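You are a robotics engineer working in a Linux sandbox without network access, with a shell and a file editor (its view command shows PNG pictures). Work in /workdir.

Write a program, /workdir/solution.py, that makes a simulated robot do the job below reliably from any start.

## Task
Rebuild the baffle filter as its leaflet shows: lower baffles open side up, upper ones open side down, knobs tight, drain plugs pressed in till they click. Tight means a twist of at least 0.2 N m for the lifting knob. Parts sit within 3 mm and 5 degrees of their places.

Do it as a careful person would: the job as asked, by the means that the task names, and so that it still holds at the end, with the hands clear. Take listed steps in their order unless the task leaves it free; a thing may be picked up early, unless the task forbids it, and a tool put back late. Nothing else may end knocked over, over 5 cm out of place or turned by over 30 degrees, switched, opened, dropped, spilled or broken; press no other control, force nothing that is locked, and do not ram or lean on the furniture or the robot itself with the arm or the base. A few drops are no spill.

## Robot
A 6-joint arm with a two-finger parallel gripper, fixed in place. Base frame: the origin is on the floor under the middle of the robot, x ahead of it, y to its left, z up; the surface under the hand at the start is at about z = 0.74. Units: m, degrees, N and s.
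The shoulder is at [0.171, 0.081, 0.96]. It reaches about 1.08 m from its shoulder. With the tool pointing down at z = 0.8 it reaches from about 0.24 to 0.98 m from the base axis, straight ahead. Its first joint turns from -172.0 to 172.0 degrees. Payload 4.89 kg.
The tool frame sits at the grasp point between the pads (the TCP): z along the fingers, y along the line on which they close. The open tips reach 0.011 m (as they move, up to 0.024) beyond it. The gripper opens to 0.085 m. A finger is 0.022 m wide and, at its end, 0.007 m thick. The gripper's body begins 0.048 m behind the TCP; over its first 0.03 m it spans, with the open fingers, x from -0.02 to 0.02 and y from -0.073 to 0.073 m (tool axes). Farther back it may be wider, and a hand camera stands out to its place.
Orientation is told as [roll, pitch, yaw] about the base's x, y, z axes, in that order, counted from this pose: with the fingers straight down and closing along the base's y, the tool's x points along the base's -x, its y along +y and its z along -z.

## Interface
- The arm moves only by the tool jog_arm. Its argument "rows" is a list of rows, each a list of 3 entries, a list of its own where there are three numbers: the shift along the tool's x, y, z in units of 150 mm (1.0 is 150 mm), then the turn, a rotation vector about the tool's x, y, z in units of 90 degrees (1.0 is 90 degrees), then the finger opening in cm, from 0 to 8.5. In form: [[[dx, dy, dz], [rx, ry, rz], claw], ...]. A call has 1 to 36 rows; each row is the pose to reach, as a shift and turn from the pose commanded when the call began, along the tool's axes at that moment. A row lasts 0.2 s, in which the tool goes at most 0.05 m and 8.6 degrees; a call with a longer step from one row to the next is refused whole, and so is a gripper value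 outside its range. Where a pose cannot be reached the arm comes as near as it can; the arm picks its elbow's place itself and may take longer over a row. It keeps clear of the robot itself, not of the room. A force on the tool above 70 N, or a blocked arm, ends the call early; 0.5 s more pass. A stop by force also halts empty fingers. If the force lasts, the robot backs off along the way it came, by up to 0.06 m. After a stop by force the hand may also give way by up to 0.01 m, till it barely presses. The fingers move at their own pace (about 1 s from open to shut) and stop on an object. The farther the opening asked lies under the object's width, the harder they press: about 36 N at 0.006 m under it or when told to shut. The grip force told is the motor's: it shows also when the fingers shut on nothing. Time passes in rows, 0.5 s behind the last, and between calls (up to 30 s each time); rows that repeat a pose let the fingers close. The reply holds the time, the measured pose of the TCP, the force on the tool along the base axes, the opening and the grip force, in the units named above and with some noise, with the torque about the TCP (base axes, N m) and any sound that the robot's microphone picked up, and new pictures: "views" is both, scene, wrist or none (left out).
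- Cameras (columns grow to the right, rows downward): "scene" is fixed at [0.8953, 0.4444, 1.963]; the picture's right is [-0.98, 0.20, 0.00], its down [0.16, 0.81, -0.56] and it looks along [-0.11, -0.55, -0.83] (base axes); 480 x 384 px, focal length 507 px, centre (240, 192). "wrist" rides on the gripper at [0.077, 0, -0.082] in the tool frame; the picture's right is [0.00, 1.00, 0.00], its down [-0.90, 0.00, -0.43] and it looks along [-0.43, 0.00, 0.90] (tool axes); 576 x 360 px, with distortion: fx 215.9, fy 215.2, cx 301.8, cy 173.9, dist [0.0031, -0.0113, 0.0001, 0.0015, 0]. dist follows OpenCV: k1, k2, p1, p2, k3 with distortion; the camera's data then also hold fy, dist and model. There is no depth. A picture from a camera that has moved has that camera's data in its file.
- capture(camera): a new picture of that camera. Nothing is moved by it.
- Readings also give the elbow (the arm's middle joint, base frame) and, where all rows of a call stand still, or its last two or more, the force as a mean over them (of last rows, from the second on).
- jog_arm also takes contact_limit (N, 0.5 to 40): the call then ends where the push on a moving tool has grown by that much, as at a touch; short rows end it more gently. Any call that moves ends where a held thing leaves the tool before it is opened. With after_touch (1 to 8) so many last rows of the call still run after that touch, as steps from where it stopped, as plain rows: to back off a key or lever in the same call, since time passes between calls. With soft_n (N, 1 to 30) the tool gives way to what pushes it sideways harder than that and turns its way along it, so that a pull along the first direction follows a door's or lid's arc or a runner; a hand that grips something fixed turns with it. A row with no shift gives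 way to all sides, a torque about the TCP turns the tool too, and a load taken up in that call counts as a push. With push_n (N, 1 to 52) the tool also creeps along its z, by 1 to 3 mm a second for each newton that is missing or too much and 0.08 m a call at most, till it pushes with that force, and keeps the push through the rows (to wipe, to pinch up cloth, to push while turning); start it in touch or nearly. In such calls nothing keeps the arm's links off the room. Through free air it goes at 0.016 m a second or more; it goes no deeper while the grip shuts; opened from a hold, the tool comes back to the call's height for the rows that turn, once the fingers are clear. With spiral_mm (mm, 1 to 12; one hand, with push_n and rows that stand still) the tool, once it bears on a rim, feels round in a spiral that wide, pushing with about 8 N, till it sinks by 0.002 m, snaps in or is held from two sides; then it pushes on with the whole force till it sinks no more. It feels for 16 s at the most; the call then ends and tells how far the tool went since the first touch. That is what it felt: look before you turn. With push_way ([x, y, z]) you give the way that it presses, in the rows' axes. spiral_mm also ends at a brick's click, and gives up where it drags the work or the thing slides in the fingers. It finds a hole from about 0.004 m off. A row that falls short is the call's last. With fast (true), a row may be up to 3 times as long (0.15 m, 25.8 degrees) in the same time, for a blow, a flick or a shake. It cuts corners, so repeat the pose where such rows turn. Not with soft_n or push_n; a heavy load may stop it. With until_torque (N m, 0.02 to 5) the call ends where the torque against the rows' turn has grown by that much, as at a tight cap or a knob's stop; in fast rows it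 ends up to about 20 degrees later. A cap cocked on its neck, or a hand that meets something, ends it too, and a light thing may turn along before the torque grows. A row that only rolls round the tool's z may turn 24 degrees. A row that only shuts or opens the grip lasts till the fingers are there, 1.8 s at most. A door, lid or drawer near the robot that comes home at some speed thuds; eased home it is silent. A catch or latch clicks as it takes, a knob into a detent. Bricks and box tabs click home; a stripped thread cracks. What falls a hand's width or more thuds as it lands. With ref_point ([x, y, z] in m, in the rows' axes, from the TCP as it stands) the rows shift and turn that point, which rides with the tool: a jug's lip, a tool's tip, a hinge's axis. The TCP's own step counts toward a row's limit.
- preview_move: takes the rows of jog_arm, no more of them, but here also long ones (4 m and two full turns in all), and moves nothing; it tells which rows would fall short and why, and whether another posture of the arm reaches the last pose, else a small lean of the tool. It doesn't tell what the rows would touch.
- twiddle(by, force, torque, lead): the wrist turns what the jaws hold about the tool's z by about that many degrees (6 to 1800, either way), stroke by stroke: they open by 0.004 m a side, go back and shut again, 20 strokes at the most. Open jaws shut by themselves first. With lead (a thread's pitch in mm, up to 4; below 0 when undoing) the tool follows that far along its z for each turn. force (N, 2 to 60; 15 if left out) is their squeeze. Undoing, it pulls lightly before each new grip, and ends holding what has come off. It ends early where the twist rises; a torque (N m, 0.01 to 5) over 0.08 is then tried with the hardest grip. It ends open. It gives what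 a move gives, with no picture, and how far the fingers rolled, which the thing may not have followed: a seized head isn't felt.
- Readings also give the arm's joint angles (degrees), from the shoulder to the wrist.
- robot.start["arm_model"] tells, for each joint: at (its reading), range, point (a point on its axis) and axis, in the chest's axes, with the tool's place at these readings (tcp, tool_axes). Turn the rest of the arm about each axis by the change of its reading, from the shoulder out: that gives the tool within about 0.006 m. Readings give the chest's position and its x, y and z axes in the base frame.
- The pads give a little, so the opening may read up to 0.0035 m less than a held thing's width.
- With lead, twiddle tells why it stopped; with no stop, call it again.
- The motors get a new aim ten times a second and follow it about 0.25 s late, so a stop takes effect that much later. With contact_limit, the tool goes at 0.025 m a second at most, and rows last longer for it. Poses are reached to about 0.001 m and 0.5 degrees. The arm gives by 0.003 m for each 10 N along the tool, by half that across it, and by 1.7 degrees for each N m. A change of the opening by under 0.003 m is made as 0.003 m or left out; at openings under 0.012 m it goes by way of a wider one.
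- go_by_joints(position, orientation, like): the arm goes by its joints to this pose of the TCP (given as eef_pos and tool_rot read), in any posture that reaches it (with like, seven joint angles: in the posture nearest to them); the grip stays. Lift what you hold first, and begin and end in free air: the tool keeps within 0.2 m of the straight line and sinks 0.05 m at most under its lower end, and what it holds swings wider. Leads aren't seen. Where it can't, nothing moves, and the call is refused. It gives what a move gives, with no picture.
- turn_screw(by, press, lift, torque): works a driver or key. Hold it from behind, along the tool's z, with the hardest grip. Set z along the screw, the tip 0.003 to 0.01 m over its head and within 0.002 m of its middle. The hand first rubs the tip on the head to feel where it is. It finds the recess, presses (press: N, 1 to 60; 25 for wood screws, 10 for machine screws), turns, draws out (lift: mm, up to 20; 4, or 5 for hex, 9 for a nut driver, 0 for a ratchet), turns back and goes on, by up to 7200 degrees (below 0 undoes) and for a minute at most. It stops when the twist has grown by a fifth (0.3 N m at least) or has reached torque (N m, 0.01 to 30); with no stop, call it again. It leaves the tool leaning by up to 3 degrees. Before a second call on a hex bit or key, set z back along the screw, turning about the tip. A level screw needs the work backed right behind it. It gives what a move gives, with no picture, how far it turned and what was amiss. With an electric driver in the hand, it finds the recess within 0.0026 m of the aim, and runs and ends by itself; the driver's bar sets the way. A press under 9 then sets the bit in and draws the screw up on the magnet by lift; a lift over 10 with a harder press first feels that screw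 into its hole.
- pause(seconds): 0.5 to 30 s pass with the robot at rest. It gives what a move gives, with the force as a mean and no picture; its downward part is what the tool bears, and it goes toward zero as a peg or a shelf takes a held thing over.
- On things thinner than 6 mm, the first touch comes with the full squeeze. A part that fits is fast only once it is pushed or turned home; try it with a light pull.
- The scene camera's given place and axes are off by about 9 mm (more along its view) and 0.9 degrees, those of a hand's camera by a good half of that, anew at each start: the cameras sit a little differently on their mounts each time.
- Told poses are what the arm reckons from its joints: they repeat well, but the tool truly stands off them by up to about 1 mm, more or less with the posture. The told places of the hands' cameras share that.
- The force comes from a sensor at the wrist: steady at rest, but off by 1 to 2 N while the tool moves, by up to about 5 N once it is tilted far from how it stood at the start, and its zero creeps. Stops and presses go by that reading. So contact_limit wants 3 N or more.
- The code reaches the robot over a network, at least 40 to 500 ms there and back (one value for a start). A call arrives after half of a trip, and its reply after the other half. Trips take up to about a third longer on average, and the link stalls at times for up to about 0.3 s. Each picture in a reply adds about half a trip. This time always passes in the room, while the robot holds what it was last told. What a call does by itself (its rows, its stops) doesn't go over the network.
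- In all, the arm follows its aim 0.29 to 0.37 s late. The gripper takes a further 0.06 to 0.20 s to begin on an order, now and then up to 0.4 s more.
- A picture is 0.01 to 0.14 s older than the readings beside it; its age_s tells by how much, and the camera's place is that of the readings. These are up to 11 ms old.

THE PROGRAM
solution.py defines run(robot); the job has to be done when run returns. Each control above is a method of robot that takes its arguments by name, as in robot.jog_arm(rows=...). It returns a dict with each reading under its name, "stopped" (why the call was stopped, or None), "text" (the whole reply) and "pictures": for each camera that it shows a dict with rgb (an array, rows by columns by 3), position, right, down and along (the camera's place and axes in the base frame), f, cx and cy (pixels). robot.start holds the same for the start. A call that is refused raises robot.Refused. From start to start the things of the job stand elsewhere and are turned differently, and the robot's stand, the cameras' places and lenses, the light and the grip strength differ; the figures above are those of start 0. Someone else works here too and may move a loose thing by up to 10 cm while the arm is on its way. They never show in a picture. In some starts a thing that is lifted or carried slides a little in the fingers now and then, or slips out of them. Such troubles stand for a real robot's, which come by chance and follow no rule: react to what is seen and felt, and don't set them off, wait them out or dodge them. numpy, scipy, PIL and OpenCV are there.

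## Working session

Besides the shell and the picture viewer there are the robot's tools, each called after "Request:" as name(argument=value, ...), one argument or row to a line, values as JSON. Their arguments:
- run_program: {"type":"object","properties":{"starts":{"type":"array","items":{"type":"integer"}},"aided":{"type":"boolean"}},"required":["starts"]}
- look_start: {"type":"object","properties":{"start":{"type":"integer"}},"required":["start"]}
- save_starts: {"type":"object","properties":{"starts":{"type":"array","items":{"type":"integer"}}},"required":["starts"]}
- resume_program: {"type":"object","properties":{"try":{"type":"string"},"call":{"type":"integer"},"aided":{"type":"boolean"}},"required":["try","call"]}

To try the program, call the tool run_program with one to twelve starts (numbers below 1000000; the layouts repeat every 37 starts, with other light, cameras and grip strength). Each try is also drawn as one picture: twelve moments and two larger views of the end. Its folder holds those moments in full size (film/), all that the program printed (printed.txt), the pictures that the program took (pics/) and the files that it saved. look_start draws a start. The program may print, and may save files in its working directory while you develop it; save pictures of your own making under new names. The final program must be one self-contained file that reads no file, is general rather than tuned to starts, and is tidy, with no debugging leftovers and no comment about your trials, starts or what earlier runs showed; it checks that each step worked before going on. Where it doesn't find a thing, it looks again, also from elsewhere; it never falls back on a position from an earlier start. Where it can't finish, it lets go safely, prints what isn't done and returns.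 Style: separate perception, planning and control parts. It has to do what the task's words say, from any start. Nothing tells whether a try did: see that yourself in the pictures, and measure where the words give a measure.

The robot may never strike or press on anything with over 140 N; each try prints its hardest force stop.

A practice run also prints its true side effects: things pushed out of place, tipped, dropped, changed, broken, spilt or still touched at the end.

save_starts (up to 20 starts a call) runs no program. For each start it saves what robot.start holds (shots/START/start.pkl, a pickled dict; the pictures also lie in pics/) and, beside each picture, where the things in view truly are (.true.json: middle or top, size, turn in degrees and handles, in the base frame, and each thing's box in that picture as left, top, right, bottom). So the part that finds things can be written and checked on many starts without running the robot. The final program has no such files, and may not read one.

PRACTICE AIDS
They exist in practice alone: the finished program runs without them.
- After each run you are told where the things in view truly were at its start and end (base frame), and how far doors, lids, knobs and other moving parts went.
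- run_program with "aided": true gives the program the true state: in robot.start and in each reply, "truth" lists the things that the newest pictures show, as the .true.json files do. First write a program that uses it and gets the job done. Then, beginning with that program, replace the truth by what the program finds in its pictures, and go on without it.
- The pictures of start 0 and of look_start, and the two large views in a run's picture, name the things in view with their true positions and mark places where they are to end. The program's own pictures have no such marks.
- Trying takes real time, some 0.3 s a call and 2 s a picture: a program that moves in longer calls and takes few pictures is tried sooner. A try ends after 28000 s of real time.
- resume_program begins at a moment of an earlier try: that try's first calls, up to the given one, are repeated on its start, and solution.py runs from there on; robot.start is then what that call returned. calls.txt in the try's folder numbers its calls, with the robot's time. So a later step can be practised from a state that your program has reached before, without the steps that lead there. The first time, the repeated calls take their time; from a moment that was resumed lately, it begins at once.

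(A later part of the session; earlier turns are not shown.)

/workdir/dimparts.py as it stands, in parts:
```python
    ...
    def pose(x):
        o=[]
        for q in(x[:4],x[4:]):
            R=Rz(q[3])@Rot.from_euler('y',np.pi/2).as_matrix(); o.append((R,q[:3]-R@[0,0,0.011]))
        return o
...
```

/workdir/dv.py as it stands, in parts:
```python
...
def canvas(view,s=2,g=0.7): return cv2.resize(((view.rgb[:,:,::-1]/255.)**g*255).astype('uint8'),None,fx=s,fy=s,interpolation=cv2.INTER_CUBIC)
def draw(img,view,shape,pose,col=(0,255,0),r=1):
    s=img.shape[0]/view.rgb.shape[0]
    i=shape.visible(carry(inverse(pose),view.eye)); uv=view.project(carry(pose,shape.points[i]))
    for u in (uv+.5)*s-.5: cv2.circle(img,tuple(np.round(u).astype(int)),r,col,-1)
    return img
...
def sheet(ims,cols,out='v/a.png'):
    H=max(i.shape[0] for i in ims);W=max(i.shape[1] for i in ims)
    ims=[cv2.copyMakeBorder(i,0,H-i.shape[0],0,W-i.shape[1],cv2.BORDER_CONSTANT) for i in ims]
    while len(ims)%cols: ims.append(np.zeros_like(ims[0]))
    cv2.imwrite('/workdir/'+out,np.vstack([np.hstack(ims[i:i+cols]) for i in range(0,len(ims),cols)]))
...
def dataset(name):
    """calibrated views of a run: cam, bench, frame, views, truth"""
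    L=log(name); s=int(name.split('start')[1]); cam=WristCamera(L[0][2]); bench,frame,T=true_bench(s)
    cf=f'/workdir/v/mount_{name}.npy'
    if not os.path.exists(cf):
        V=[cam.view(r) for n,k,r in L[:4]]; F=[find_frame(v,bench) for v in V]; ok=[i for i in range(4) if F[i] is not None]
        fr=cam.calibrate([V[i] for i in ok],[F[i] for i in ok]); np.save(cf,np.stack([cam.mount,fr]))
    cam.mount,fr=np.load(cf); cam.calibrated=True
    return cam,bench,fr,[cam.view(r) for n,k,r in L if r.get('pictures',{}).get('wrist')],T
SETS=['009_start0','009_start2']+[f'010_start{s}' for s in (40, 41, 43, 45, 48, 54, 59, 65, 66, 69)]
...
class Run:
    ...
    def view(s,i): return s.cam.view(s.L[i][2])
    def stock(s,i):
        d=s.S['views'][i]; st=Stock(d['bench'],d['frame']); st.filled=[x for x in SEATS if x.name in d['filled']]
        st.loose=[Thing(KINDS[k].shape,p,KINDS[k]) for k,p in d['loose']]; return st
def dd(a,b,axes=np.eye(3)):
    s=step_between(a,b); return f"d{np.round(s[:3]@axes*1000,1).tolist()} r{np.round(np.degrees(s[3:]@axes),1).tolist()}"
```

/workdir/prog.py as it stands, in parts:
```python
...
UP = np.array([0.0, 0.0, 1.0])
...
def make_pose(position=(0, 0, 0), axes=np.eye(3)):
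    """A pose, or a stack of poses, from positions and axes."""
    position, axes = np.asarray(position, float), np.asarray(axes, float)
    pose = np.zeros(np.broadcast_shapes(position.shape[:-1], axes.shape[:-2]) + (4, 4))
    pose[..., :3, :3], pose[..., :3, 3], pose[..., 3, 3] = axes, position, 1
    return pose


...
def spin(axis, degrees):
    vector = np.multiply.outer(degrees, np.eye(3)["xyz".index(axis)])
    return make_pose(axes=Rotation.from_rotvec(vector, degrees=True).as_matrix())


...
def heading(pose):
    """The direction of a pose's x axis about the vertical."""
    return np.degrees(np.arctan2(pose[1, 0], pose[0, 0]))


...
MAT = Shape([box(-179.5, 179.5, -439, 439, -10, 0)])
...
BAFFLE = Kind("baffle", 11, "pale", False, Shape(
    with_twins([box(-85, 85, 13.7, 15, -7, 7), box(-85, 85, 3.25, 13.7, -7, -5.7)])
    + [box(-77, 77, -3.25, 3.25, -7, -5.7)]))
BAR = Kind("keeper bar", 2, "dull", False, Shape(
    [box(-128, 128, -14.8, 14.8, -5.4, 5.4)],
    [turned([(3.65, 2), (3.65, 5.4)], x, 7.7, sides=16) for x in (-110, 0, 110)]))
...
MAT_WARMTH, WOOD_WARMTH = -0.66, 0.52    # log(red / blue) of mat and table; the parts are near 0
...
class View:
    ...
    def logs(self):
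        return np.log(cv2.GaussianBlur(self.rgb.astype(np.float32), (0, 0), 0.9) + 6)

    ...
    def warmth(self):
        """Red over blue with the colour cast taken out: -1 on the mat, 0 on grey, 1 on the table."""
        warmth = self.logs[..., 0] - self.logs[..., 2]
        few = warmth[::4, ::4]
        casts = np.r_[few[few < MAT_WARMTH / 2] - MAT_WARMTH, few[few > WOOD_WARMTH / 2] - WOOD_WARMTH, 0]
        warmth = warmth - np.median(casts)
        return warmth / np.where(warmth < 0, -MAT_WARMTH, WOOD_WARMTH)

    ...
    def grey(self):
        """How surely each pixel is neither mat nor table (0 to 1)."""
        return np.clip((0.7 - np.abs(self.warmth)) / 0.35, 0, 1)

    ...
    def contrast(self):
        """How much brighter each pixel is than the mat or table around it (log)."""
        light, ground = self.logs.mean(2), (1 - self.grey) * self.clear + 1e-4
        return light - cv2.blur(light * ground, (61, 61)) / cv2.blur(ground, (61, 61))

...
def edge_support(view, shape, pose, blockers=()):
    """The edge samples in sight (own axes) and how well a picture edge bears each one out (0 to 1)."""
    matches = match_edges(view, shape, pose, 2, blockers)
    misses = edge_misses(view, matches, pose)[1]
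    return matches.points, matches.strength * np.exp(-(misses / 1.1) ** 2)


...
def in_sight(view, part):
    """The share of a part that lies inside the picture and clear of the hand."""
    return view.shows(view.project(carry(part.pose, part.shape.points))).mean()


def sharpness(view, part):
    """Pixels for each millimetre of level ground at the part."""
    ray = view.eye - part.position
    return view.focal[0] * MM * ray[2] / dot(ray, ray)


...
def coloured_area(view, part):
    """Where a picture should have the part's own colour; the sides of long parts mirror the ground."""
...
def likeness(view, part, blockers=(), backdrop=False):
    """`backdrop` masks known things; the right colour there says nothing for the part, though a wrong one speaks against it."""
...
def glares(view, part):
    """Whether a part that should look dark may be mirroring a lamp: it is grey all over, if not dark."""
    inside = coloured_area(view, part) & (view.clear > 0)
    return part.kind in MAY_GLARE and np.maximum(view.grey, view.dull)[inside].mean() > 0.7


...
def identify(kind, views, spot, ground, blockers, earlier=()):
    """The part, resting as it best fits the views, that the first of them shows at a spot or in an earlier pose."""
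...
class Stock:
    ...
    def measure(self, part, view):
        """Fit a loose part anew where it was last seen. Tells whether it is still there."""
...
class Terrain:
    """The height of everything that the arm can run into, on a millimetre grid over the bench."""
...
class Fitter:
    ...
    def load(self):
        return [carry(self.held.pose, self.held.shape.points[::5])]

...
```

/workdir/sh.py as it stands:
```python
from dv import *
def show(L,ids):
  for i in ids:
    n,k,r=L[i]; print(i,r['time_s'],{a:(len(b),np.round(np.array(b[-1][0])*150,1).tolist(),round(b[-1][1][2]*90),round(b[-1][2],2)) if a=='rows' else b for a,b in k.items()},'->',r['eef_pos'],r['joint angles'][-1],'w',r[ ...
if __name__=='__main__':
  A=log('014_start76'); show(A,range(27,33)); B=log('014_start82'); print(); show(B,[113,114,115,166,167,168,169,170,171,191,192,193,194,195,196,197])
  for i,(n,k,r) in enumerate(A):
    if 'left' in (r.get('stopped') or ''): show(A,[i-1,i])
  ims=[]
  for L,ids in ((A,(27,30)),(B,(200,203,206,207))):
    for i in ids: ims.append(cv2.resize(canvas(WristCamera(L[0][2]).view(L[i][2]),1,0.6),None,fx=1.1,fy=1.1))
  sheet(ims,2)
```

```bash
cd /workdir; export OMP_NUM_THREADS=1 OPENBLAS_NUM_THREADS=1; cat > t22.py <<'E'
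from dv import *
R=Run('030_start259'); ims=[]
for i in (107,110,112,114,117,127):
    v=R.view(i); st=R.stock(i); bars=[p for p in st.loose if p.kind is BAR]
    if not bars: print(i,'none'); continue
    p=bars[0]; lk=likeness(v,p,st.assembly)
    old=p.pose.copy(); there=st.measure(p,v); 
    fit=identify(BAR,[v],make_pose(old[:3,3]+UP*0.0054)@spin('z',heading(old)),Terrain(st.bench,st.assembly),st.assembly,[old])
    inside=coloured_area(v,fit)&(v.clear>0)
    print(i,np.round(lk,2),there,dd(old,fit.pose),np.round(likeness(v,fit,st.assembly),2),glares(v,fit),'grey',v.grey[inside].mean(),'warm',v.warmth[inside].mean(),'contrast',v.contrast[inside].mean(), v.rgb[inside].mean(0))
    ims.append(draw(canvas(v,1.5,1),v,BAR.shape,fit.pose,r=0))
sheet(ims,2)
E
python3 t22.py
```

```text
107 [-314.55    0.92    0.21] False d[44.2, 44.4, 0.0] r[-0.0, -0.0, -0.0] [-163.91    0.39    0.3 ] False grey 0.36916434347135735 warm 0.46447221145758394 contrast 0.08127499086224704 [41.2284 40.3151 38.0175]
110 [-501.61    0.9     0.12] False d[39.1, 39.2, 0.0] r[-0.0, 0.0, 0.0] [-282.58    0.4     0.21] False grey 0.25329077894516855 warm 0.5348077809031507 contrast 0.06073530700789847 [46.6354 45.4674 42.6808]
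112 [-586.79    0.16    0.07] False d[48.9, 49.9, 0.0] r[0.0, -0.0, 179.8] [-342.71    0.2     0.11] False grey 0.11567936346254983 warm -0.6705176326484068 contrast -0.03122886035226468 [40.9937 52.8111 62.8956]
114 [-218.25    0.87    0.26] False d[45.1, 45.4, 0.0] r[0.0, 0.0, -0.1] [-58.1    0.39   0.39] False grey 0.4115759202423266 warm 0.4618921273687705 contrast 0.020221406463554126 [48.7502 47.2271 44.2927]
117 [-207.02    0.9     0.31] False d[40.1, 40.2, 0.0] r[0.0, 0.0, -0.0] [-74.47   0.39   0.39] False grey 0.43213079720027586 warm 0.46510623368274917 contrast 0.017456841281729286 [42.359  40.6224 37.5091]
127 [417.49   0.86   0.75] True d[0.4, 0.1, 0.0] r[-0.0, 0.0, -0.0] [428.05   0.93   0.75] True grey 0.8190098241542286 warm 0.3431881538250994 contrast -0.30065210469005493 [26.43   24.5362 21.0655]
```

View /workdir/v/a.png

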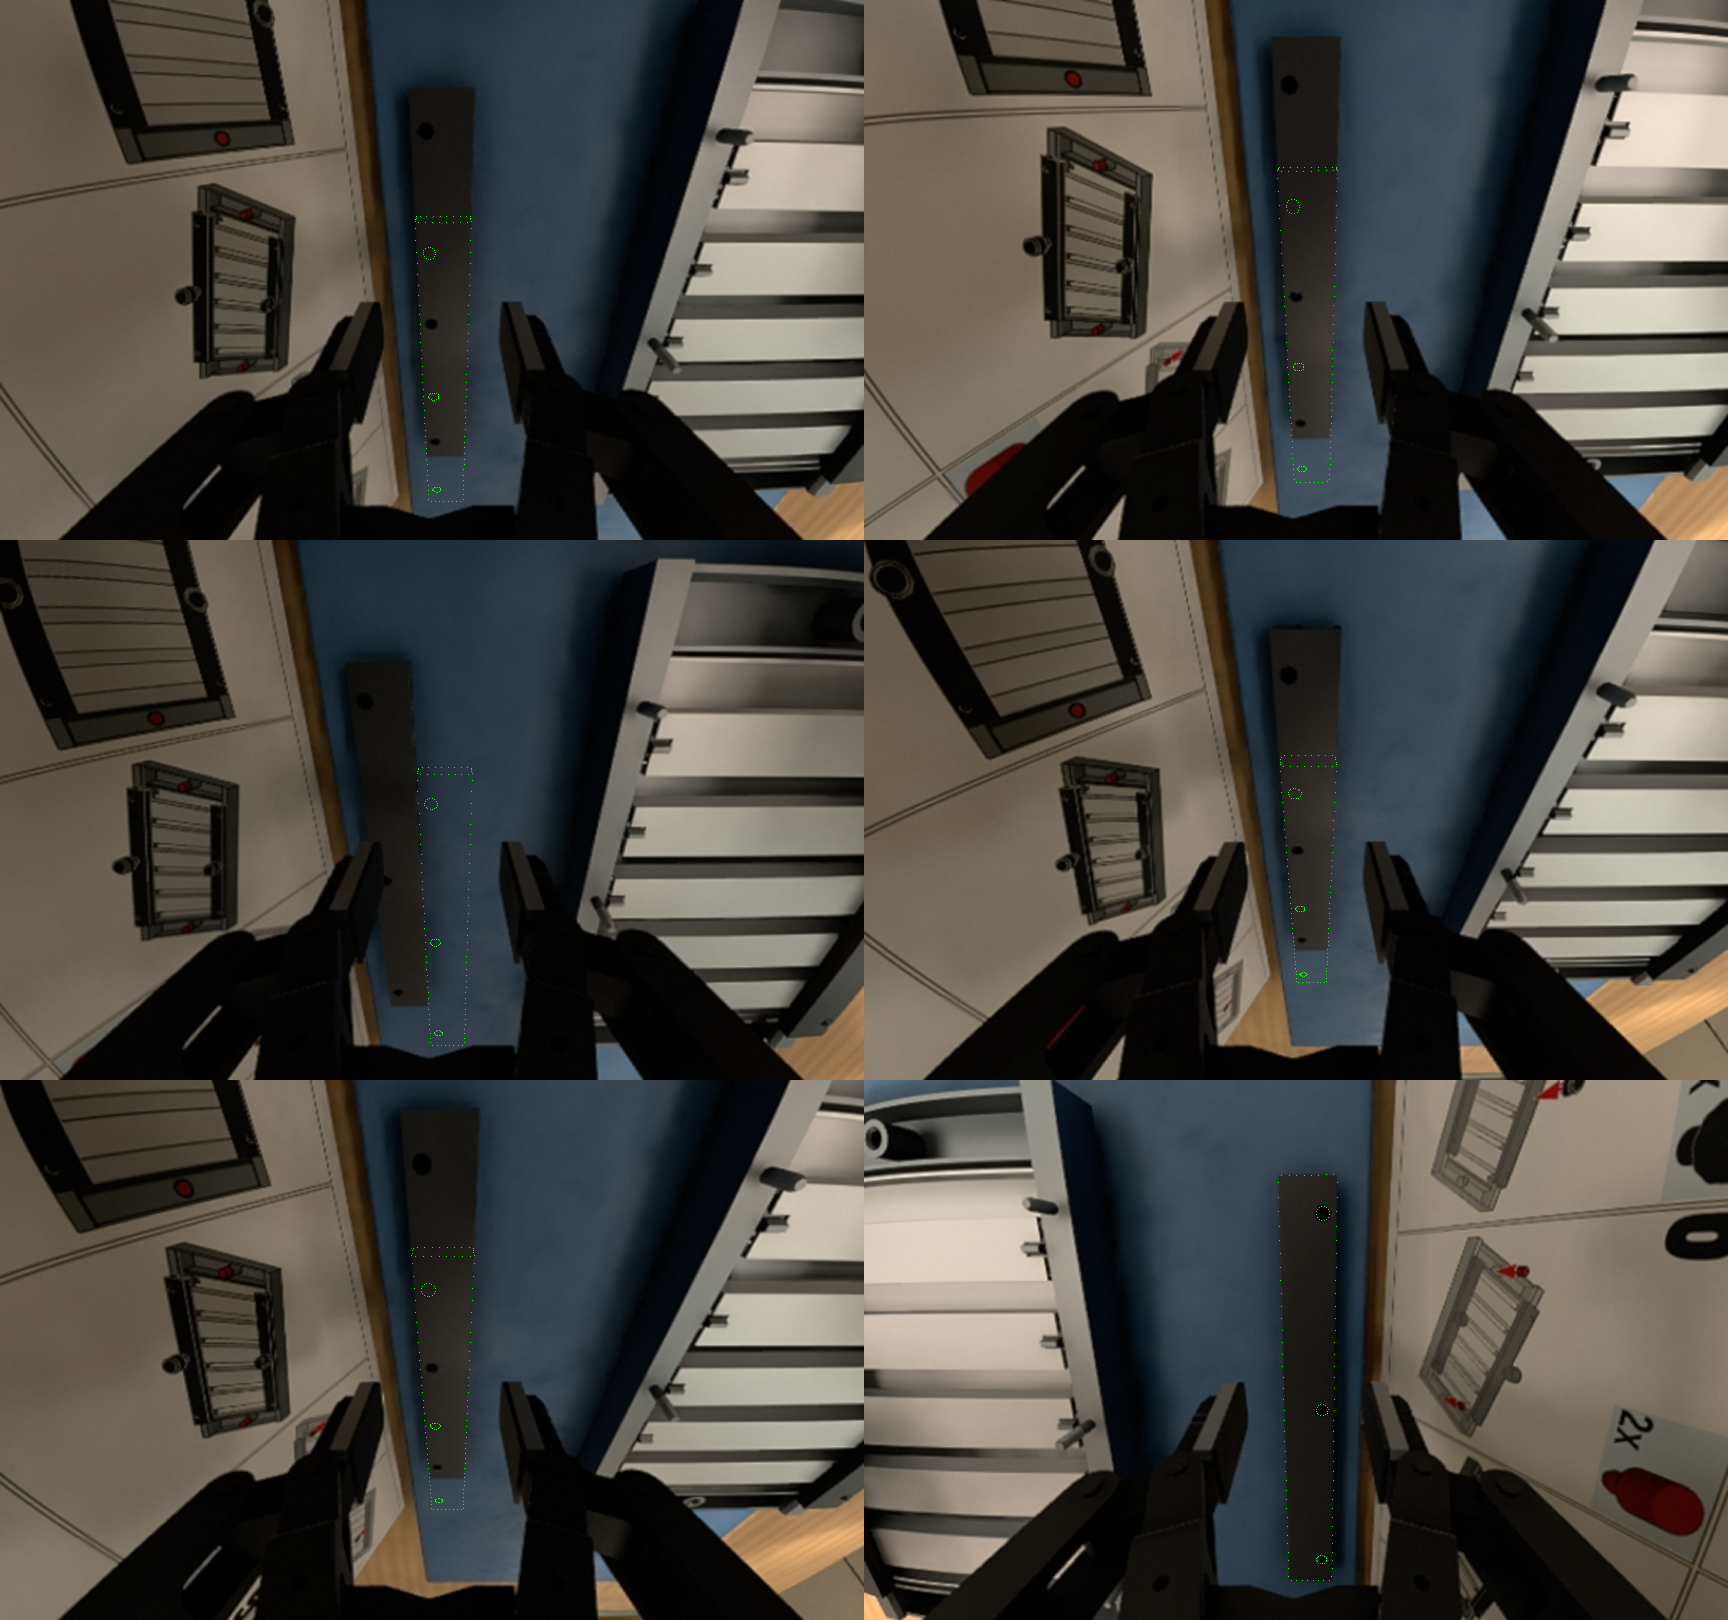

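```bash
cd /workdir; export OMP_NUM_THREADS=1 OPENBLAS_NUM_THREADS=1; ls v/state_* | tr '\n' ' '; cat > t23.py <<'E'
from dv import *
names=[os.path.basename(f)[6:-4] for f in sorted(glob.glob('v/state_*.pkl'))]
rows=[]
for n in names:
    try: R=Run(n)
    except Exception as e: print(n,e); continue
    for i in R.S['views']:
        if not R.L[i][2].get('pictures',{}).get('wrist'): continue
        st=R.stock(i); v=None
        for p in st.loose:
            if p.kind not in (BAR,BAFFLE): continue
            v=v or R.view(i)
            if in_sight(v,p)<0.8 or sharpness(v,p)<0.7: continue
            pts,sup=edge_support(v,p.shape,p.pose)
            if len(sup)<20 or sup.mean()<0.6: continue
            inside=coloured_area(v,p)&(v.clear>0)
            raw=v.logs[...,0]-v.logs[...,2]; few=raw[::4,::4]; light=v.logs.mean(2)[::4,::4]
            mat=few[few<MAT_WARMTH/2]; wood=few[few>WOOD_WARMTH/2]; wood2=few[few>0.4]
            cur=np.median(np.r_[mat-MAT_WARMTH,wood-WOOD_WARMTH,0])
            rows.append((n,i,p.kind.name,np.median(raw[inside]),cur,np.median(mat) if len(mat) else np.nan,len(mat),np.median(wood) if len(wood) else np.nan,len(wood),np.median(wood2) if len(wood2) else np.nan,len(wood2),np.median(v.logs.mean(2)[inside])))
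pickle.dump(rows,open('v/cast.pkl','wb')); print(len(rows))
E
timeout 550 python3 t23.py
```

```text
v/state_012_start5.pkl v/state_013_start5.pkl v/state_014_start76.pkl v/state_014_start82.pkl v/state_015_start113.pkl v/state_016_start39.pkl v/state_016_start71.pkl v/state_016_start96.pkl v/state_017_start100.pkl v/state_017_start75.pkl v/state_017_start85.pkl v/state_018_start91.pkl v/state_020_start133.pkl v/state_020_start135.pkl v/state_025_start166.pkl v/state_028_start246.pkl v/state_029_start226.pkl v/state_029_start238.pkl v/state_029_start245.pkl v/state_030_start259.pkl v/state_030_start263.pkl v/state_030_start276.pkl v/state_030_start278.pkl 012_start5 list index out of range
014_start76 list index out of range
014_start82 list index out of range
015_start113 list index out of range
016_start39 list index out of range
016_start96 list index out of range
017_start100 list index out of range
017_start75 list index out of range
017_start85 list index out of range
018_start91 list index out of range
020_start133 list index out of range
020_start135 list index out of range
025_start166 list index out of range
126
```

```bash
cd /workdir; export OMP_NUM_THREADS=1 OPENBLAS_NUM_THREADS=1; ls runs/*/log.pkl | wc -l; df -h . | tail -1; cat /tmp/bash_jobs.1000/ffe81c42b940/rc; python3 - <<'E'
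import pickle,numpy as np
rows=pickle.load(open('v/cast.pkl','rb'))
for r in rows:
    if r[0] in ('030_start259','030_start276','028_start246'): print(r[0][4:],r[1],r[2][:6],'part %.2f cur %.2f matcast %.2f (%d) woodcast %.2f (%d) wood2 %.2f (%d) L %.1f'%(r[3],r[4],r[5]+.66,r[6],r[7]-.52,r[8],r[9]-.52,r[10],r[11]))
A=np.array([r[3:] for r in rows],float)
for nm,c in (('cur',A[:,1]),('mat',A[:,2]+.66),('none',0*A[:,1])):
    d=A[:,0]-c; print(nm,np.nanmean(d).round(3),np.nanstd(d).round(3),np.nanpercentile(d,[0,5,95,100]).round(2))
E
```

```text
52
/dev/vda        252G  5.0G   77G   7% /
0
start246 9 baffle part -0.03 cur -0.08 matcast 0.07 (2527) woodcast -0.10 (5971) wood2 -0.08 (3783) L 5.4
start246 16 baffle part -0.03 cur -0.00 matcast 0.11 (4442) woodcast -0.09 (3957) wood2 -0.07 (2908) L 5.2
start246 24 baffle part -0.00 cur 0.04 matcast 0.13 (4613) woodcast -0.07 (4229) wood2 -0.02 (3022) L 5.6
start246 32 baffle part -0.01 cur 0.07 matcast 0.15 (5742) woodcast -0.01 (3505) wood2 0.00 (2930) L 5.4
start246 40 baffle part -0.00 cur 0.13 matcast 0.19 (5332) woodcast -0.00 (3064) wood2 0.01 (2645) L 5.5
start246 47 baffle part 0.01 cur 0.09 matcast 0.18 (5226) woodcast 0.01 (3993) wood2 0.01 (3638) L 5.5
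start246 69 baffle part 0.00 cur -0.07 matcast -0.08 (3234) woodcast -0.06 (5243) wood2 -0.04 (4158) L 4.9
start246 77 baffle part 0.02 cur -0.05 matcast -0.05 (4350) woodcast -0.05 (4609) wood2 -0.04 (3805) L 4.9
start246 77 baffle part 0.00 cur -0.05 matcast -0.05 (4350) woodcast -0.05 (4609) wood2 -0.04 (3805) L 5.0
start246 85 baffle part -0.00 cur -0.03 matcast -0.03 (5375) woodcast -0.03 (4072) wood2 -0.03 (3653) L 5.0
start246 93 baffle part -0.01 cur -0.01 matcast -0.01 (5930) woodcast 0.00 (3836) wood2 0.01 (3627) L 5.0
start246 101 baffle part -0.01 cur 0.02 matcast 0.01 (5965) woodcast 0.06 (3644) wood2 0.06 (3536) L 5.0
start246 109 keeper part -0.08 cur 0.03 matcast 0.06 (2744) woodcast -0.06 (839) wood2 -0.05 (772) L 4.1
start246 118 keeper part -0.05 cur 0.08 matcast 0.10 (2988) woodcast -0.02 (260) wood2 0.02 (201) L 4.2
start259 10 baffle part 0.16 cur 0.13 matcast 0.20 (3494) woodcast 0.10 (5481) wood2 0.10 (4904) L 4.7
start259 17 baffle part 0.16 cur 0.16 matcast 0.23 (2920) woodcast 0.13 (7772) wood2 0.14 (6955) L 5.2
start259 33 baffle part 0.17 cur 0.24 matcast 0.26 (5257) woodcast 0.14 (3677) wood2 0.18 (3104) L 5.0
start259 41 baffle part 0.17 cur 0.25 matcast 0.27 (4945) woodcast 0.12 (3171) wood2 0.27 (1876) L 5.0
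start259 49 baffle part 0.17 cur 0.20 matcast 0.20 (5398) woodcast 0.10 (2976) wood2 0.24 (2360) L 4.6
start259 58 baffle part 0.21 cur 0.19 matcast -0.05 (2871) woodcast 0.22 (6788) wood2 0.22 (6530) L 4.6
start259 58 baffle part 0.21 cur 0.19 matcast -0.05 (2871) woodcast 0.22 (6788) wood2 0.22 (6530) L 4.5
start259 66 baffle part 0.21 cur 0.17 matcast -0.01 (4111) woodcast 0.21 (5955) wood2 0.22 (5511) L 4.6
start259 66 baffle part 0.22 cur 0.17 matcast -0.01 (4111) woodcast 0.21 (5955) wood2 0.22 (5511) L 4.5
start259 74 baffle part 0.21 cur 0.15 matcast 0.04 (5150) woodcast 0.20 (5325) wood2 0.21 (4689) L 4.6
start259 74 baffle part 0.22 cur 0.15 matcast 0.04 (5150) woodcast 0.20 (5325) wood2 0.21 (4689) L 4.5
start259 82 baffle part 0.20 cur 0.14 matcast 0.09 (5670) woodcast 0.23 (4971) wood2 0.32 (4221) L 4.7
start259 90 baffle part 0.19 cur 0.19 matcast 0.18 (5516) woodcast 0.30 (5355) wood2 0.36 (4288) L 4.9
start259 98 keeper part 0.22 cur -0.02 matcast 0.13 (2296) woodcast -0.16 (2875) wood2 0.12 (1137) L 3.3
start259 107 keeper part 0.21 cur -0.13 matcast 0.22 (2671) woodcast -0.22 (3307) wood2 0.20 (438) L 3.5
start259 110 keeper part 0.20 cur -0.16 matcast 0.23 (2529) woodcast -0.22 (3728) wood2 0.11 (641) L 3.6
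start259 114 keeper part 0.21 cur -0.12 matcast 0.21 (2491) woodcast -0.21 (3475) wood2 0.13 (738) L 3.7
start259 117 keeper part 0.21 cur -0.10 matcast 0.23 (2442) woodcast -0.20 (3394) wood2 0.13 (787) L 3.5
start259 120 keeper part 0.21 cur -0.08 matcast 0.23 (2375) woodcast -0.20 (3340) wood2 0.13 (899) L 3.4
start259 123 keeper part 0.21 cur -0.10 matcast 0.24 (2354) woodcast -0.20 (3523) wood2 0.13 (1007) L 3.5
start259 127 keeper part 0.22 cur 0.00 matcast 0.24 (2661) woodcast -0.16 (2290) wood2 0.18 (645) L 3.3
start276 8 baffle part 0.04 cur -0.05 matcast 0.14 (3044) woodcast -0.15 (5180) wood2 -0.04 (1917) L 5.5
start276 15 baffle part 0.01 cur 0.04 matcast 0.18 (3951) woodcast -0.16 (3481) wood2 -0.02 (1088) L 5.5
start276 23 baffle part 0.03 cur 0.11 matcast 0.19 (5059) woodcast -0.10 (3103) wood2 0.00 (1683) L 5.2
start276 23 baffle part 0.04 cur 0.11 matcast 0.19 (5059) woodcast -0.10 (3103) wood2 0.00 (1683) L 5.4
start276 31 baffle part 0.00 cur 0.12 matcast 0.15 (5469) woodcast 0.03 (3627) wood2 0.05 (2591) L 5.5
start276 37 baffle part 0.03 cur 0.12 matcast 0.16 (5516) woodcast 0.03 (3741) wood2 0.04 (3380) L 5.2
start276 40 baffle part 0.02 cur 0.09 matcast 0.14 (4988) woodcast -0.03 (4309) wood2 0.01 (3230) L 5.2
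start276 40 baffle part 0.01 cur 0.09 matcast 0.14 (4988) woodcast -0.03 (4309) wood2 0.01 (3230) L 5.5
start276 48 baffle part 0.02 cur 0.14 matcast 0.19 (5295) woodcast 0.05 (3543) wood2 0.05 (3176) L 5.5
start276 63 baffle part 0.06 cur -0.00 matcast 0.00 (3145) woodcast -0.00 (5931) wood2 0.01 (5303) L 5.2
start276 63 baffle part 0.07 cur -0.00 matcast 0.00 (3145) woodcast -0.00 (5931) wood2 0.01 (5303) L 5.1
start276 71 baffle part 0.07 cur 0.01 matcast 0.02 (4308) woodcast 0.00 (5009) wood2 0.01 (4502) L 5.1
start276 71 baffle part 0.06 cur 0.01 matcast 0.02 (4308) woodcast 0.00 (5009) wood2 0.01 (4502) L 5.2
start276 79 baffle part 0.06 cur 0.03 matcast 0.05 (5377) woodcast 0.02 (4323) wood2 0.03 (4032) L 5.2
start276 79 baffle part 0.07 cur 0.03 matcast 0.05 (5377) woodcast 0.02 (4323) wood2 0.03 (4032) L 5.0
start276 87 baffle part 0.06 cur 0.07 matcast 0.06 (5840) woodcast 0.07 (3961) wood2 0.08 (3822) L 5.2
start276 95 baffle part 0.05 cur 0.09 matcast 0.09 (5800) woodcast 0.10 (3934) wood2 0.10 (3782) L 5.2
start276 103 keeper part 0.01 cur 0.10 matcast 0.12 (2506) woodcast -0.10 (707) wood2 -0.04 (413) L 4.3
start276 111 keeper part 0.01 cur 0.16 matcast 0.17 (3103) woodcast 0.11 (541) wood2 0.14 (472) L 4.2
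cur 0.011 0.102 [-0.18 -0.12  0.23  0.36]
mat -0.018 0.122 [-0.19 -0.17  0.21  0.28]
none 0.049 0.092 [-0.17 -0.08  0.21  0.22]
```

```bash
cd /workdir; grep -A42 "approach drain plug 2" runs/030_start278/trace.txt | cut -c1-200 | head -44; echo -----; grep -A28 -m1 "approach drain plug 1" runs/030_start276/trace.txt | cut -c1-200; echo ----; grep -A24 -m1 "approach lower baffle 6" runs/030_start263/trace.txt | cut -c1-200
```

```text
214/673 approach drain plug 2 drain [605, -798, 747]/90 STAGE lean 15>0 w16+16 cost 4.2
215/680 feel True left -0.2,-0.8,-3.8 F -0.5,0.2,0.4
216/682 pick RAISED Setback the fingers met something beside the drain plug
221/697 approach drain plug 2 drain [605, -797, 748]/90 STAGE lean 15>0 w16+16 cost 4.2
222/704 feel True left 0.9,-0.3,-3.4 F -0.1,-0.1,0.6
223/705 pick RAISED Setback the fingers met something beside the drain plug
227/721 approach drain plug 2 drain [605, -797, 748]/90 STAGE lean 15>0 w16+16 cost 5.3
228/728 feel True left -0.1,0.1,-3.2 F -0.3,1.1,0.2
229/730 pick RAISED Setback the fingers met something beside the drain plug
233/748 approach drain plug 2 drain [605, -797, 748]/90 STAGE lean 12>0 w21+16 cost 5.0
234/756 feel False left 0,0,-0.1 F 0.8,0.2,-0.2
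235/758 pick w 20.9 d 0,0,0.1 r 0,0,0
236/761 measure_held d 0.1,0,0 r 0,0,0 s0.82
237/764 feel True left 0,0.1,-3.8 F 0.9,0.8,0.5
240/775 approach drain plug 2 drain [417, -578, 758]/90 lean 60>30 w16+16 cost 5.5
241/782 feel False left 0.7,0,0 F 0.3,0,0.4
242/784 pick w 14.8 d 0.3,0,0.5 r 0,0,0
243/787 measure_held d -0.2,0,-0.2 r 0,-0.1,0 s0.54
243/787 frame True d 0.2,0.1,0 r 0,0,0 [0.8 0.8]
244/790 feel True left 0.1,0.1,-3.0 F 0.1,1.3,-1.7
246/796 press (9,) {} None  z 800.2
246/796 lower True 0.1,-0.1,-0.6
248/800 frame True d 0.2,-0.3,0 r 0,0,0 [0.7 0.7]
248/800 shows_seated True d 0,0.1,-1.8 r -0.1,-0.1,0 e0.80 c0.89
250/804 feel True left 0,-0.1,-8.8 F 0.3,0.5,1.3
251/808 jog heard snap
251/808 bear_down 42 h 0.8 F -4.2,9.9,38.0 
252/810 press_home True
254/814 frame True d -0.1,0.3,0 r 0,0,0.1 [0.78 0.78]
254/814 shows_seated True d 0.1,0,0.2 r 0.1,0.1,0 e0.71 c0.93
254/814 shows_seated True d 0,0.3,0.2 r 0.3,-0.1,0 e0.67 c0.92
254/814 shows_seated True d 0.4,0.4,0.9 r -0.4,-0.8,0 e0.81 c0.96
254/814 shows_seated True d -0.2,0.6,0.9 r -0.2,0.7,0 e0.86 c0.89
254/814 end
-----
208/595 approach drain plug 1 drain [366, -499, 758]/90 lean 60>30 w16+7 cost 7.3
210/604 feel False left -0.1,0.5,0.2 F 2.5,1.8,-0.8
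211/605 pick w 15.1 d 0.5,0,0.3 r 0,0,0
212/608 measure_held d -0.5,0,-0.4 r 0,0.1,0 s0.52
212/608 frame True d 0.1,0.2,0 r 0,0,0 [0.73 0.73]
213/611 feel True left 0.7,0,-2.7 F -1.1,-1.1,-3.1
215/616 press (9,) {} None  z 797.4
215/616 lower True -0.6,-0.1,-2.8
217/619 feel True left -0.2,0.3,3.6 F -2.4,-0.1,-0.6
219/628 frame False d 0,0,0 r 0,0,0 [0.35 0.41]
219/628 shows_seated False d -0.6,0,0.2 r 0.1,-0.1,0 e0.33 c0.35
219/628 shows_seated False d 0.3,0.1,-1.4 r 0.1,0,0 e0.45 c0.65
220/630 frame True d -2.8,5.3,0 r 0,0,1.2 [0.39 0.44]
220/630 shows_seated False d -0.2,-0.7,-1.2 r 0.7,0.2,0 e0.27 c0.16
220/630 shows_seated False d 0,-0.2,-4.4 r 0.6,-0.1,0 e0.33 c0.14
220/630 place RAISED Setback the drain plug is not seen in its seat
222/633 frame True d -2.0,3.4,0 r 0,0,1.5 [0.48 0.57]
222/633 frame True d -1.8,1.7,0 r 0,0,0.8 [0.63 0.76]
222/633 shows_seated True d -0.4,0.5,0.8 r -0.3,-0.3,0 e0.64 c1.00
222/633 inspect drain [233, -706, 758]/89
224/637 feel True left 0,0,-7.4 F 0.4,-0.3,-0.4
225/640 jog heard snap
225/640 bear_down 42 h 0.2 F -8.6,6.1,38.1 
226/642 press_home True
227/647 approach drain plug 2 drain [232, -706, 758]/89 STAGE lean 0>1 w16+16 cost 0.4
228/656 feel False left -1.1,1.5,-0.1 F 0.3,-0.2,-0.4
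229/657 pick w 14.9 d -0.1,0,0.1 r 0,0,0
230/660 measure_held d -0.5,0,-0.4 r 0,0.1,0 s0.56
231/662 feel True left 0.1,0.1,-4.4 F 0.1,-0.4,0
----
50/146 approach lower baffle 6 baffle[1091, -194, 757]/4 lean 36>0 w1+16 cost 9.8
51/155 feel False left -0.1,0.1,0.5 F 3.5,-1.6,0.4
52/157 pick w 1.9 d 0,0,-0.4 r 0,0,0
53/160 measure_held d -0.1,0,-0.2 r 0,-1.1,0 s0.61
53/160 frame True d 0.2,-0.1,0 r 0,0,0 [0.66 0.66]
54/163 feel True left -0.7,0.4,-1.9 F -0.5,0.3,0.7
55/164 lower True 0.7,-0.3,0.2
57/168 frame True d -0.1,0,0 r 0,0,0 [0.65 0.65]
57/168 shows_seated False d -0.3,-0.6,3.5 r 1.4,-3.1,-0.1 e0.55 c0.99
58/169 frame True d 0.3,-0.1,0 r 0,0,0 [0.68 0.68]
58/169 shows_seated False d -0.1,-0.3,3.3 r 1.2,-3.9,0.2 e0.68 c1.00
58/169 place RAISED Setback the baffle is not seen in its seat
60/172 frame True d -0.1,-0.2,0 r 0,0,0 [0.66 0.66]
60/172 frame True d 0,0,0 r 0,0,0 [0.66 0.66]
60/172 shows_seated False d 0,0.2,3.1 r 0.5,-0.9,-0.6 e0.56 c1.00
60/172 find_stray near [693.1, -254.1, 763.1] none
60/172 inspect baffle[509, -658, 757]/180 baffle[467, -616, 757]/180 baffle[339, -488, 757]/180 baffle[424, -573, 757]/180 baffle[381, -530, 757]/180
61/182 frame True d 0.1,0,0 r 0,0,0 [0.7 0.7]
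61/182 frame True d 0,0,0 r 0,0,0 [0.7 0.7]
61/182 shows_seated False d -0.1,-0.1,-0.2 r 0.3,-1.5,-0.1 e0.59 c1.00
61/182 find_stray near [693.1, -254.1, 763.1] none
61/182 inspect baffle[509, -658, 757]/180 baffle[467, -616, 757]/180 baffle[339, -488, 757]/180 baffle[424, -573, 757]/180 baffle[381, -530, 757]/180
62/192 frame True d 0,-0.1,0 r 0,0,0 [0.67 0.67]
62/192 frame True d 0,0,0 r 0,0,0 [0.66 0.66]
62/192 shows_seated True d 0,-0.2,-0.6 r -0.5,-1.1,0.1 e0.67 c1.00
```

```bash
cd /workdir; cat t11.py; ls -d runs/*/log.pkl | cut -d/ -f2 | tr '\n' ' '
```

```text
# survey regression: the survey views of recorded runs against the truth
from dv import *
def surveyed(name):
    if name in SETS:
        cam,bench,fr,V,T=dataset(name); V=V[:12]
    else:
        R=Run(name); i=min(R.S['views']); st=R.stock(max(k for k in R.S['views'] if k<12)); bench,fr=st.bench,st.frame.pose
        V=[R.view(k) for k in sorted(R.S['views'])[:4]]; V=sorted(V,key=lambda view: abs(carry(inverse(bench), view.eye)[1])); T=true_bench(int(name.split('start')[1]))[2]
    st=Stock(bench,fr); t=time.time()
    for v in V: st.update(v)
    T=[x for x in T if x['name'] in NM.values()]; out=[]; used=set()
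    for p in st.loose:
        c=[(np.linalg.norm((np.array(x['centre'])-p.position)[:2]),k) for k,x in enumerate(T) if x['name']==NM[p.kind]]
        d,k=min(c,default=(1,-1))
        if d>(.008 if p.kind.round else .004): out.append(f"EXTRA {p.kind.name[:6]}{np.round(p.position*1000).astype(int).tolist()} {d*1000:.0f}" if p.kind is not PLUG else '')
        else:
            used.add(k)
            if p.kind is BAFFLE and (p.pose[2,2]<0)!=(T[k]['tilt']>90): out.append('FLIP')
    out+=[f"MISS {x['name'][-6:]}{x['centre']}" for k,x in enumerate(T) if k not in used]
    print(name,len(st.loose),f'{time.time()-t:.0f}s',' '.join(out),flush=True)
for name in sys.argv[1:] or ['014_start76','014_start82','015_start113','016_start96','016_start39','016_start71','017_start85','017_start75','017_start100']+SETS: surveyed(name)
009_start0 009_start2 010_start40 010_start41 010_start43 010_start45 010_start48 010_start54 010_start59 010_start65 010_start66 010_start69 013_start5 016_start71 023_start173 024_start173 026_start166 027_start166 028_start223 028_start225 028_start228 028_start230 028_start233 028_start236 028_start240 028_start244 028_start246 028_start248 028_start252 028_start256 029_start222 029_start224 029_start226 029_start227 029_start229 029_start238 029_start245 029_start250 029_start251 029_start283 030_start259 030_start263 030_start268 030_start269 030_start271 030_start272 030_start274 030_start275 030_start276 030_start278 030_start279 030_start280 
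```

```bash
cd /workdir; export OMP_NUM_THREADS=1 OPENBLAS_NUM_THREADS=1; cat > t22.py <<'E'
from sh import *
R=Run('030_start276'); show(R.L,range(211,221)); ims=[]
for i in (212,219):
    v=R.view(i); ims.append(canvas(v,1.5,.8))
R=Run('030_start278'); show(R.L,range(213,218))
for i in (212,213,214,217):
    if i in R.S['views']:
        v=R.view(i); st=R.stock(i); im=canvas(v,1.5,.8)
        for p in st.loose: draw(im,v,p.shape,p.pose,r=0)
        draw(im,v,MAT,st.bench,(0,0,255),r=1)
        ims.append(im)
sheet(ims,2)
E
python3 t22.py | cut -c1-330
```

```text
211 605.2 {'rows': (1, [-0.0, -0.0, -0.0], 0, 0.0)} -> [0.3707, -0.5155, 0.773] 0.5 w 0.0151 43.2 F [2.5, 1.4, -0.5] T [-0.04, 0.24, 0.36] None 
212 608.3 {'rows': (11, [115.4, 316.5, 95.6], -29, 0.0), 'fast': True, 'views': 'wrist'} -> [0.6334, -0.2894, 0.8254] 7.7 w 0.0151 42.9 F [-1.2, -0.9, -0.9] T [0.08, -0.18, 0.12] None 
213 610.8 {'rows': (6, [12.9, 0.1, 24.5], 0, 0.0), 'contact_limit': 5} -> [0.6339, -0.2904, 0.8004] 7.6 w 0.0157 42.9 F [-1.1, -1.1, -3.1] T [0.12, -0.14, 0.11] None stopped in row 6: the force on the tool changed by as much as was asked; the commanded pose now lies on the row's line, as far along as the tool got
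214 614.4 {'rows': (14, [0.0, 0.0, 0.0], 0, 0.0), 'push_n': 9, 'push_way': [0.5060337641211639, 0.0030107345600681457, 0.8625084144788241]} -> [0.634, -0.2904, 0.7973] 7.7 w 0.0157 42.3 F [-2.5, -0.2, 7.5] T [0.05, -0.19, 0.1] None 
215 616.4 {'rows': (6, [0.0, 0.0, 0.0], 0, 0.0), 'push_n': 1, 'push_way': [0.5060337641211639, 0.0030107345600681457, 0.8625084144788241]} -> [0.634, -0.2905, 0.7974] 7.7 w 0.0157 43.1 F [-1.0, -1.3, -0.4] T [0.06, -0.24, 0.09] None 
216 617.6 {'rows': (1, [0.0, 0.0, 0.0], 0, 2.28)} -> [0.6342, -0.2908, 0.7968] 7.6 w 0.0251 3.4 F [-1.5, -0.9, -0.6] T [0.08, -0.16, 0.12] None 
217 619.1 {'rows': (1, [-1.5, -0.0, -2.6], 0, 2.28), 'contact_limit': 8} -> [0.6342, -0.2908, 0.7968] 7.6 w 0.0251 2.6 F [-2.4, -0.1, -0.6] T [0.08, -0.2, 0.13] None stopped in row 1: the force on the tool changed by as much as was asked; the commanded pose now lies on the row's line, as far along as the tool got
218 624.9 {'rows': (1, [0.0, 0.0, 0.0], 0, 2.88)} -> [0.6348, -0.2911, 0.7957] 7.6 w 0.0327 1.4 F [0.5, -2.1, -0.8] T [0.11, -0.15, 0.12] None 
219 627.8 {'rows': (7, [-0.0, 0.0, -65.0], 0, 2.88), 'views': 'wrist'} -> [0.6114, -0.2666, 0.853] 8.1 w 0.0284 0.1 F [-0.8, -1.2, -1.1] T [0.13, -0.13, 0.1] None 
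220 630.1 {'rows': (6, [-88.3, 2.5, 60.6], -1, 8.5), 'fast': True, 'views': 'wrist'} -> [0.6877, -0.3419, 0.8456] 5.2 w 0.0853 0.0 F [0.9, 0.2, -0.2] T [-0.06, 0.14, 0.01] None 
213 668.2 {'rows': (6, [0.0, 0.0, -31.8], 0, 0.0)} -> [0.7155, -0.303, 0.8233] 79.2 w 0.0 32.9 F [0.4, -0.1, 0.0] T [-0.01, 0.07, -0.01] None 
214 672.6 {'rows': (12, [-487.9, 88.8, -10.0], 21, 3.18), 'fast': True, 'views': 'wrist'} -> [0.5905, -0.7829, 0.8331] 71.8 w 0.032 0.0 F [0.0, 0.4, -0.6] T [-0.07, 0.0, -0.05] None 
215 680.2 {'rows': (14, [0.2, -0.9, 64.7], 0, 3.18), 'contact_limit': 5} -> [0.6016, -0.7932, 0.7742] 72.2 w 0.032 0.1 F [-0.5, 0.2, 0.4] T [0.03, 0.01, -0.02] None stopped in row 14: the force on the tool changed by as much as was asked; the commanded pose now lies on the row's line, as far along as the tool got
216 682.0 {'rows': (4, [-0.8, -0.8, -61.2], 0, 3.18)} -> [0.5896, -0.7817, 0.8331] 71.3 w 0.032 0.1 F [0.0, 0.1, 0.2] T [0.0, -0.01, -0.04] None 
217 683.4 {'rows': (2, [-0.0, 5.2, -19.3], 0, 3.18)} -> [0.589, -0.7825, 0.8522] 71.3 w 0.032 0.0 F [0.1, 0.8, -0.3] T [-0.09, 0.0, -0.05] None 
```

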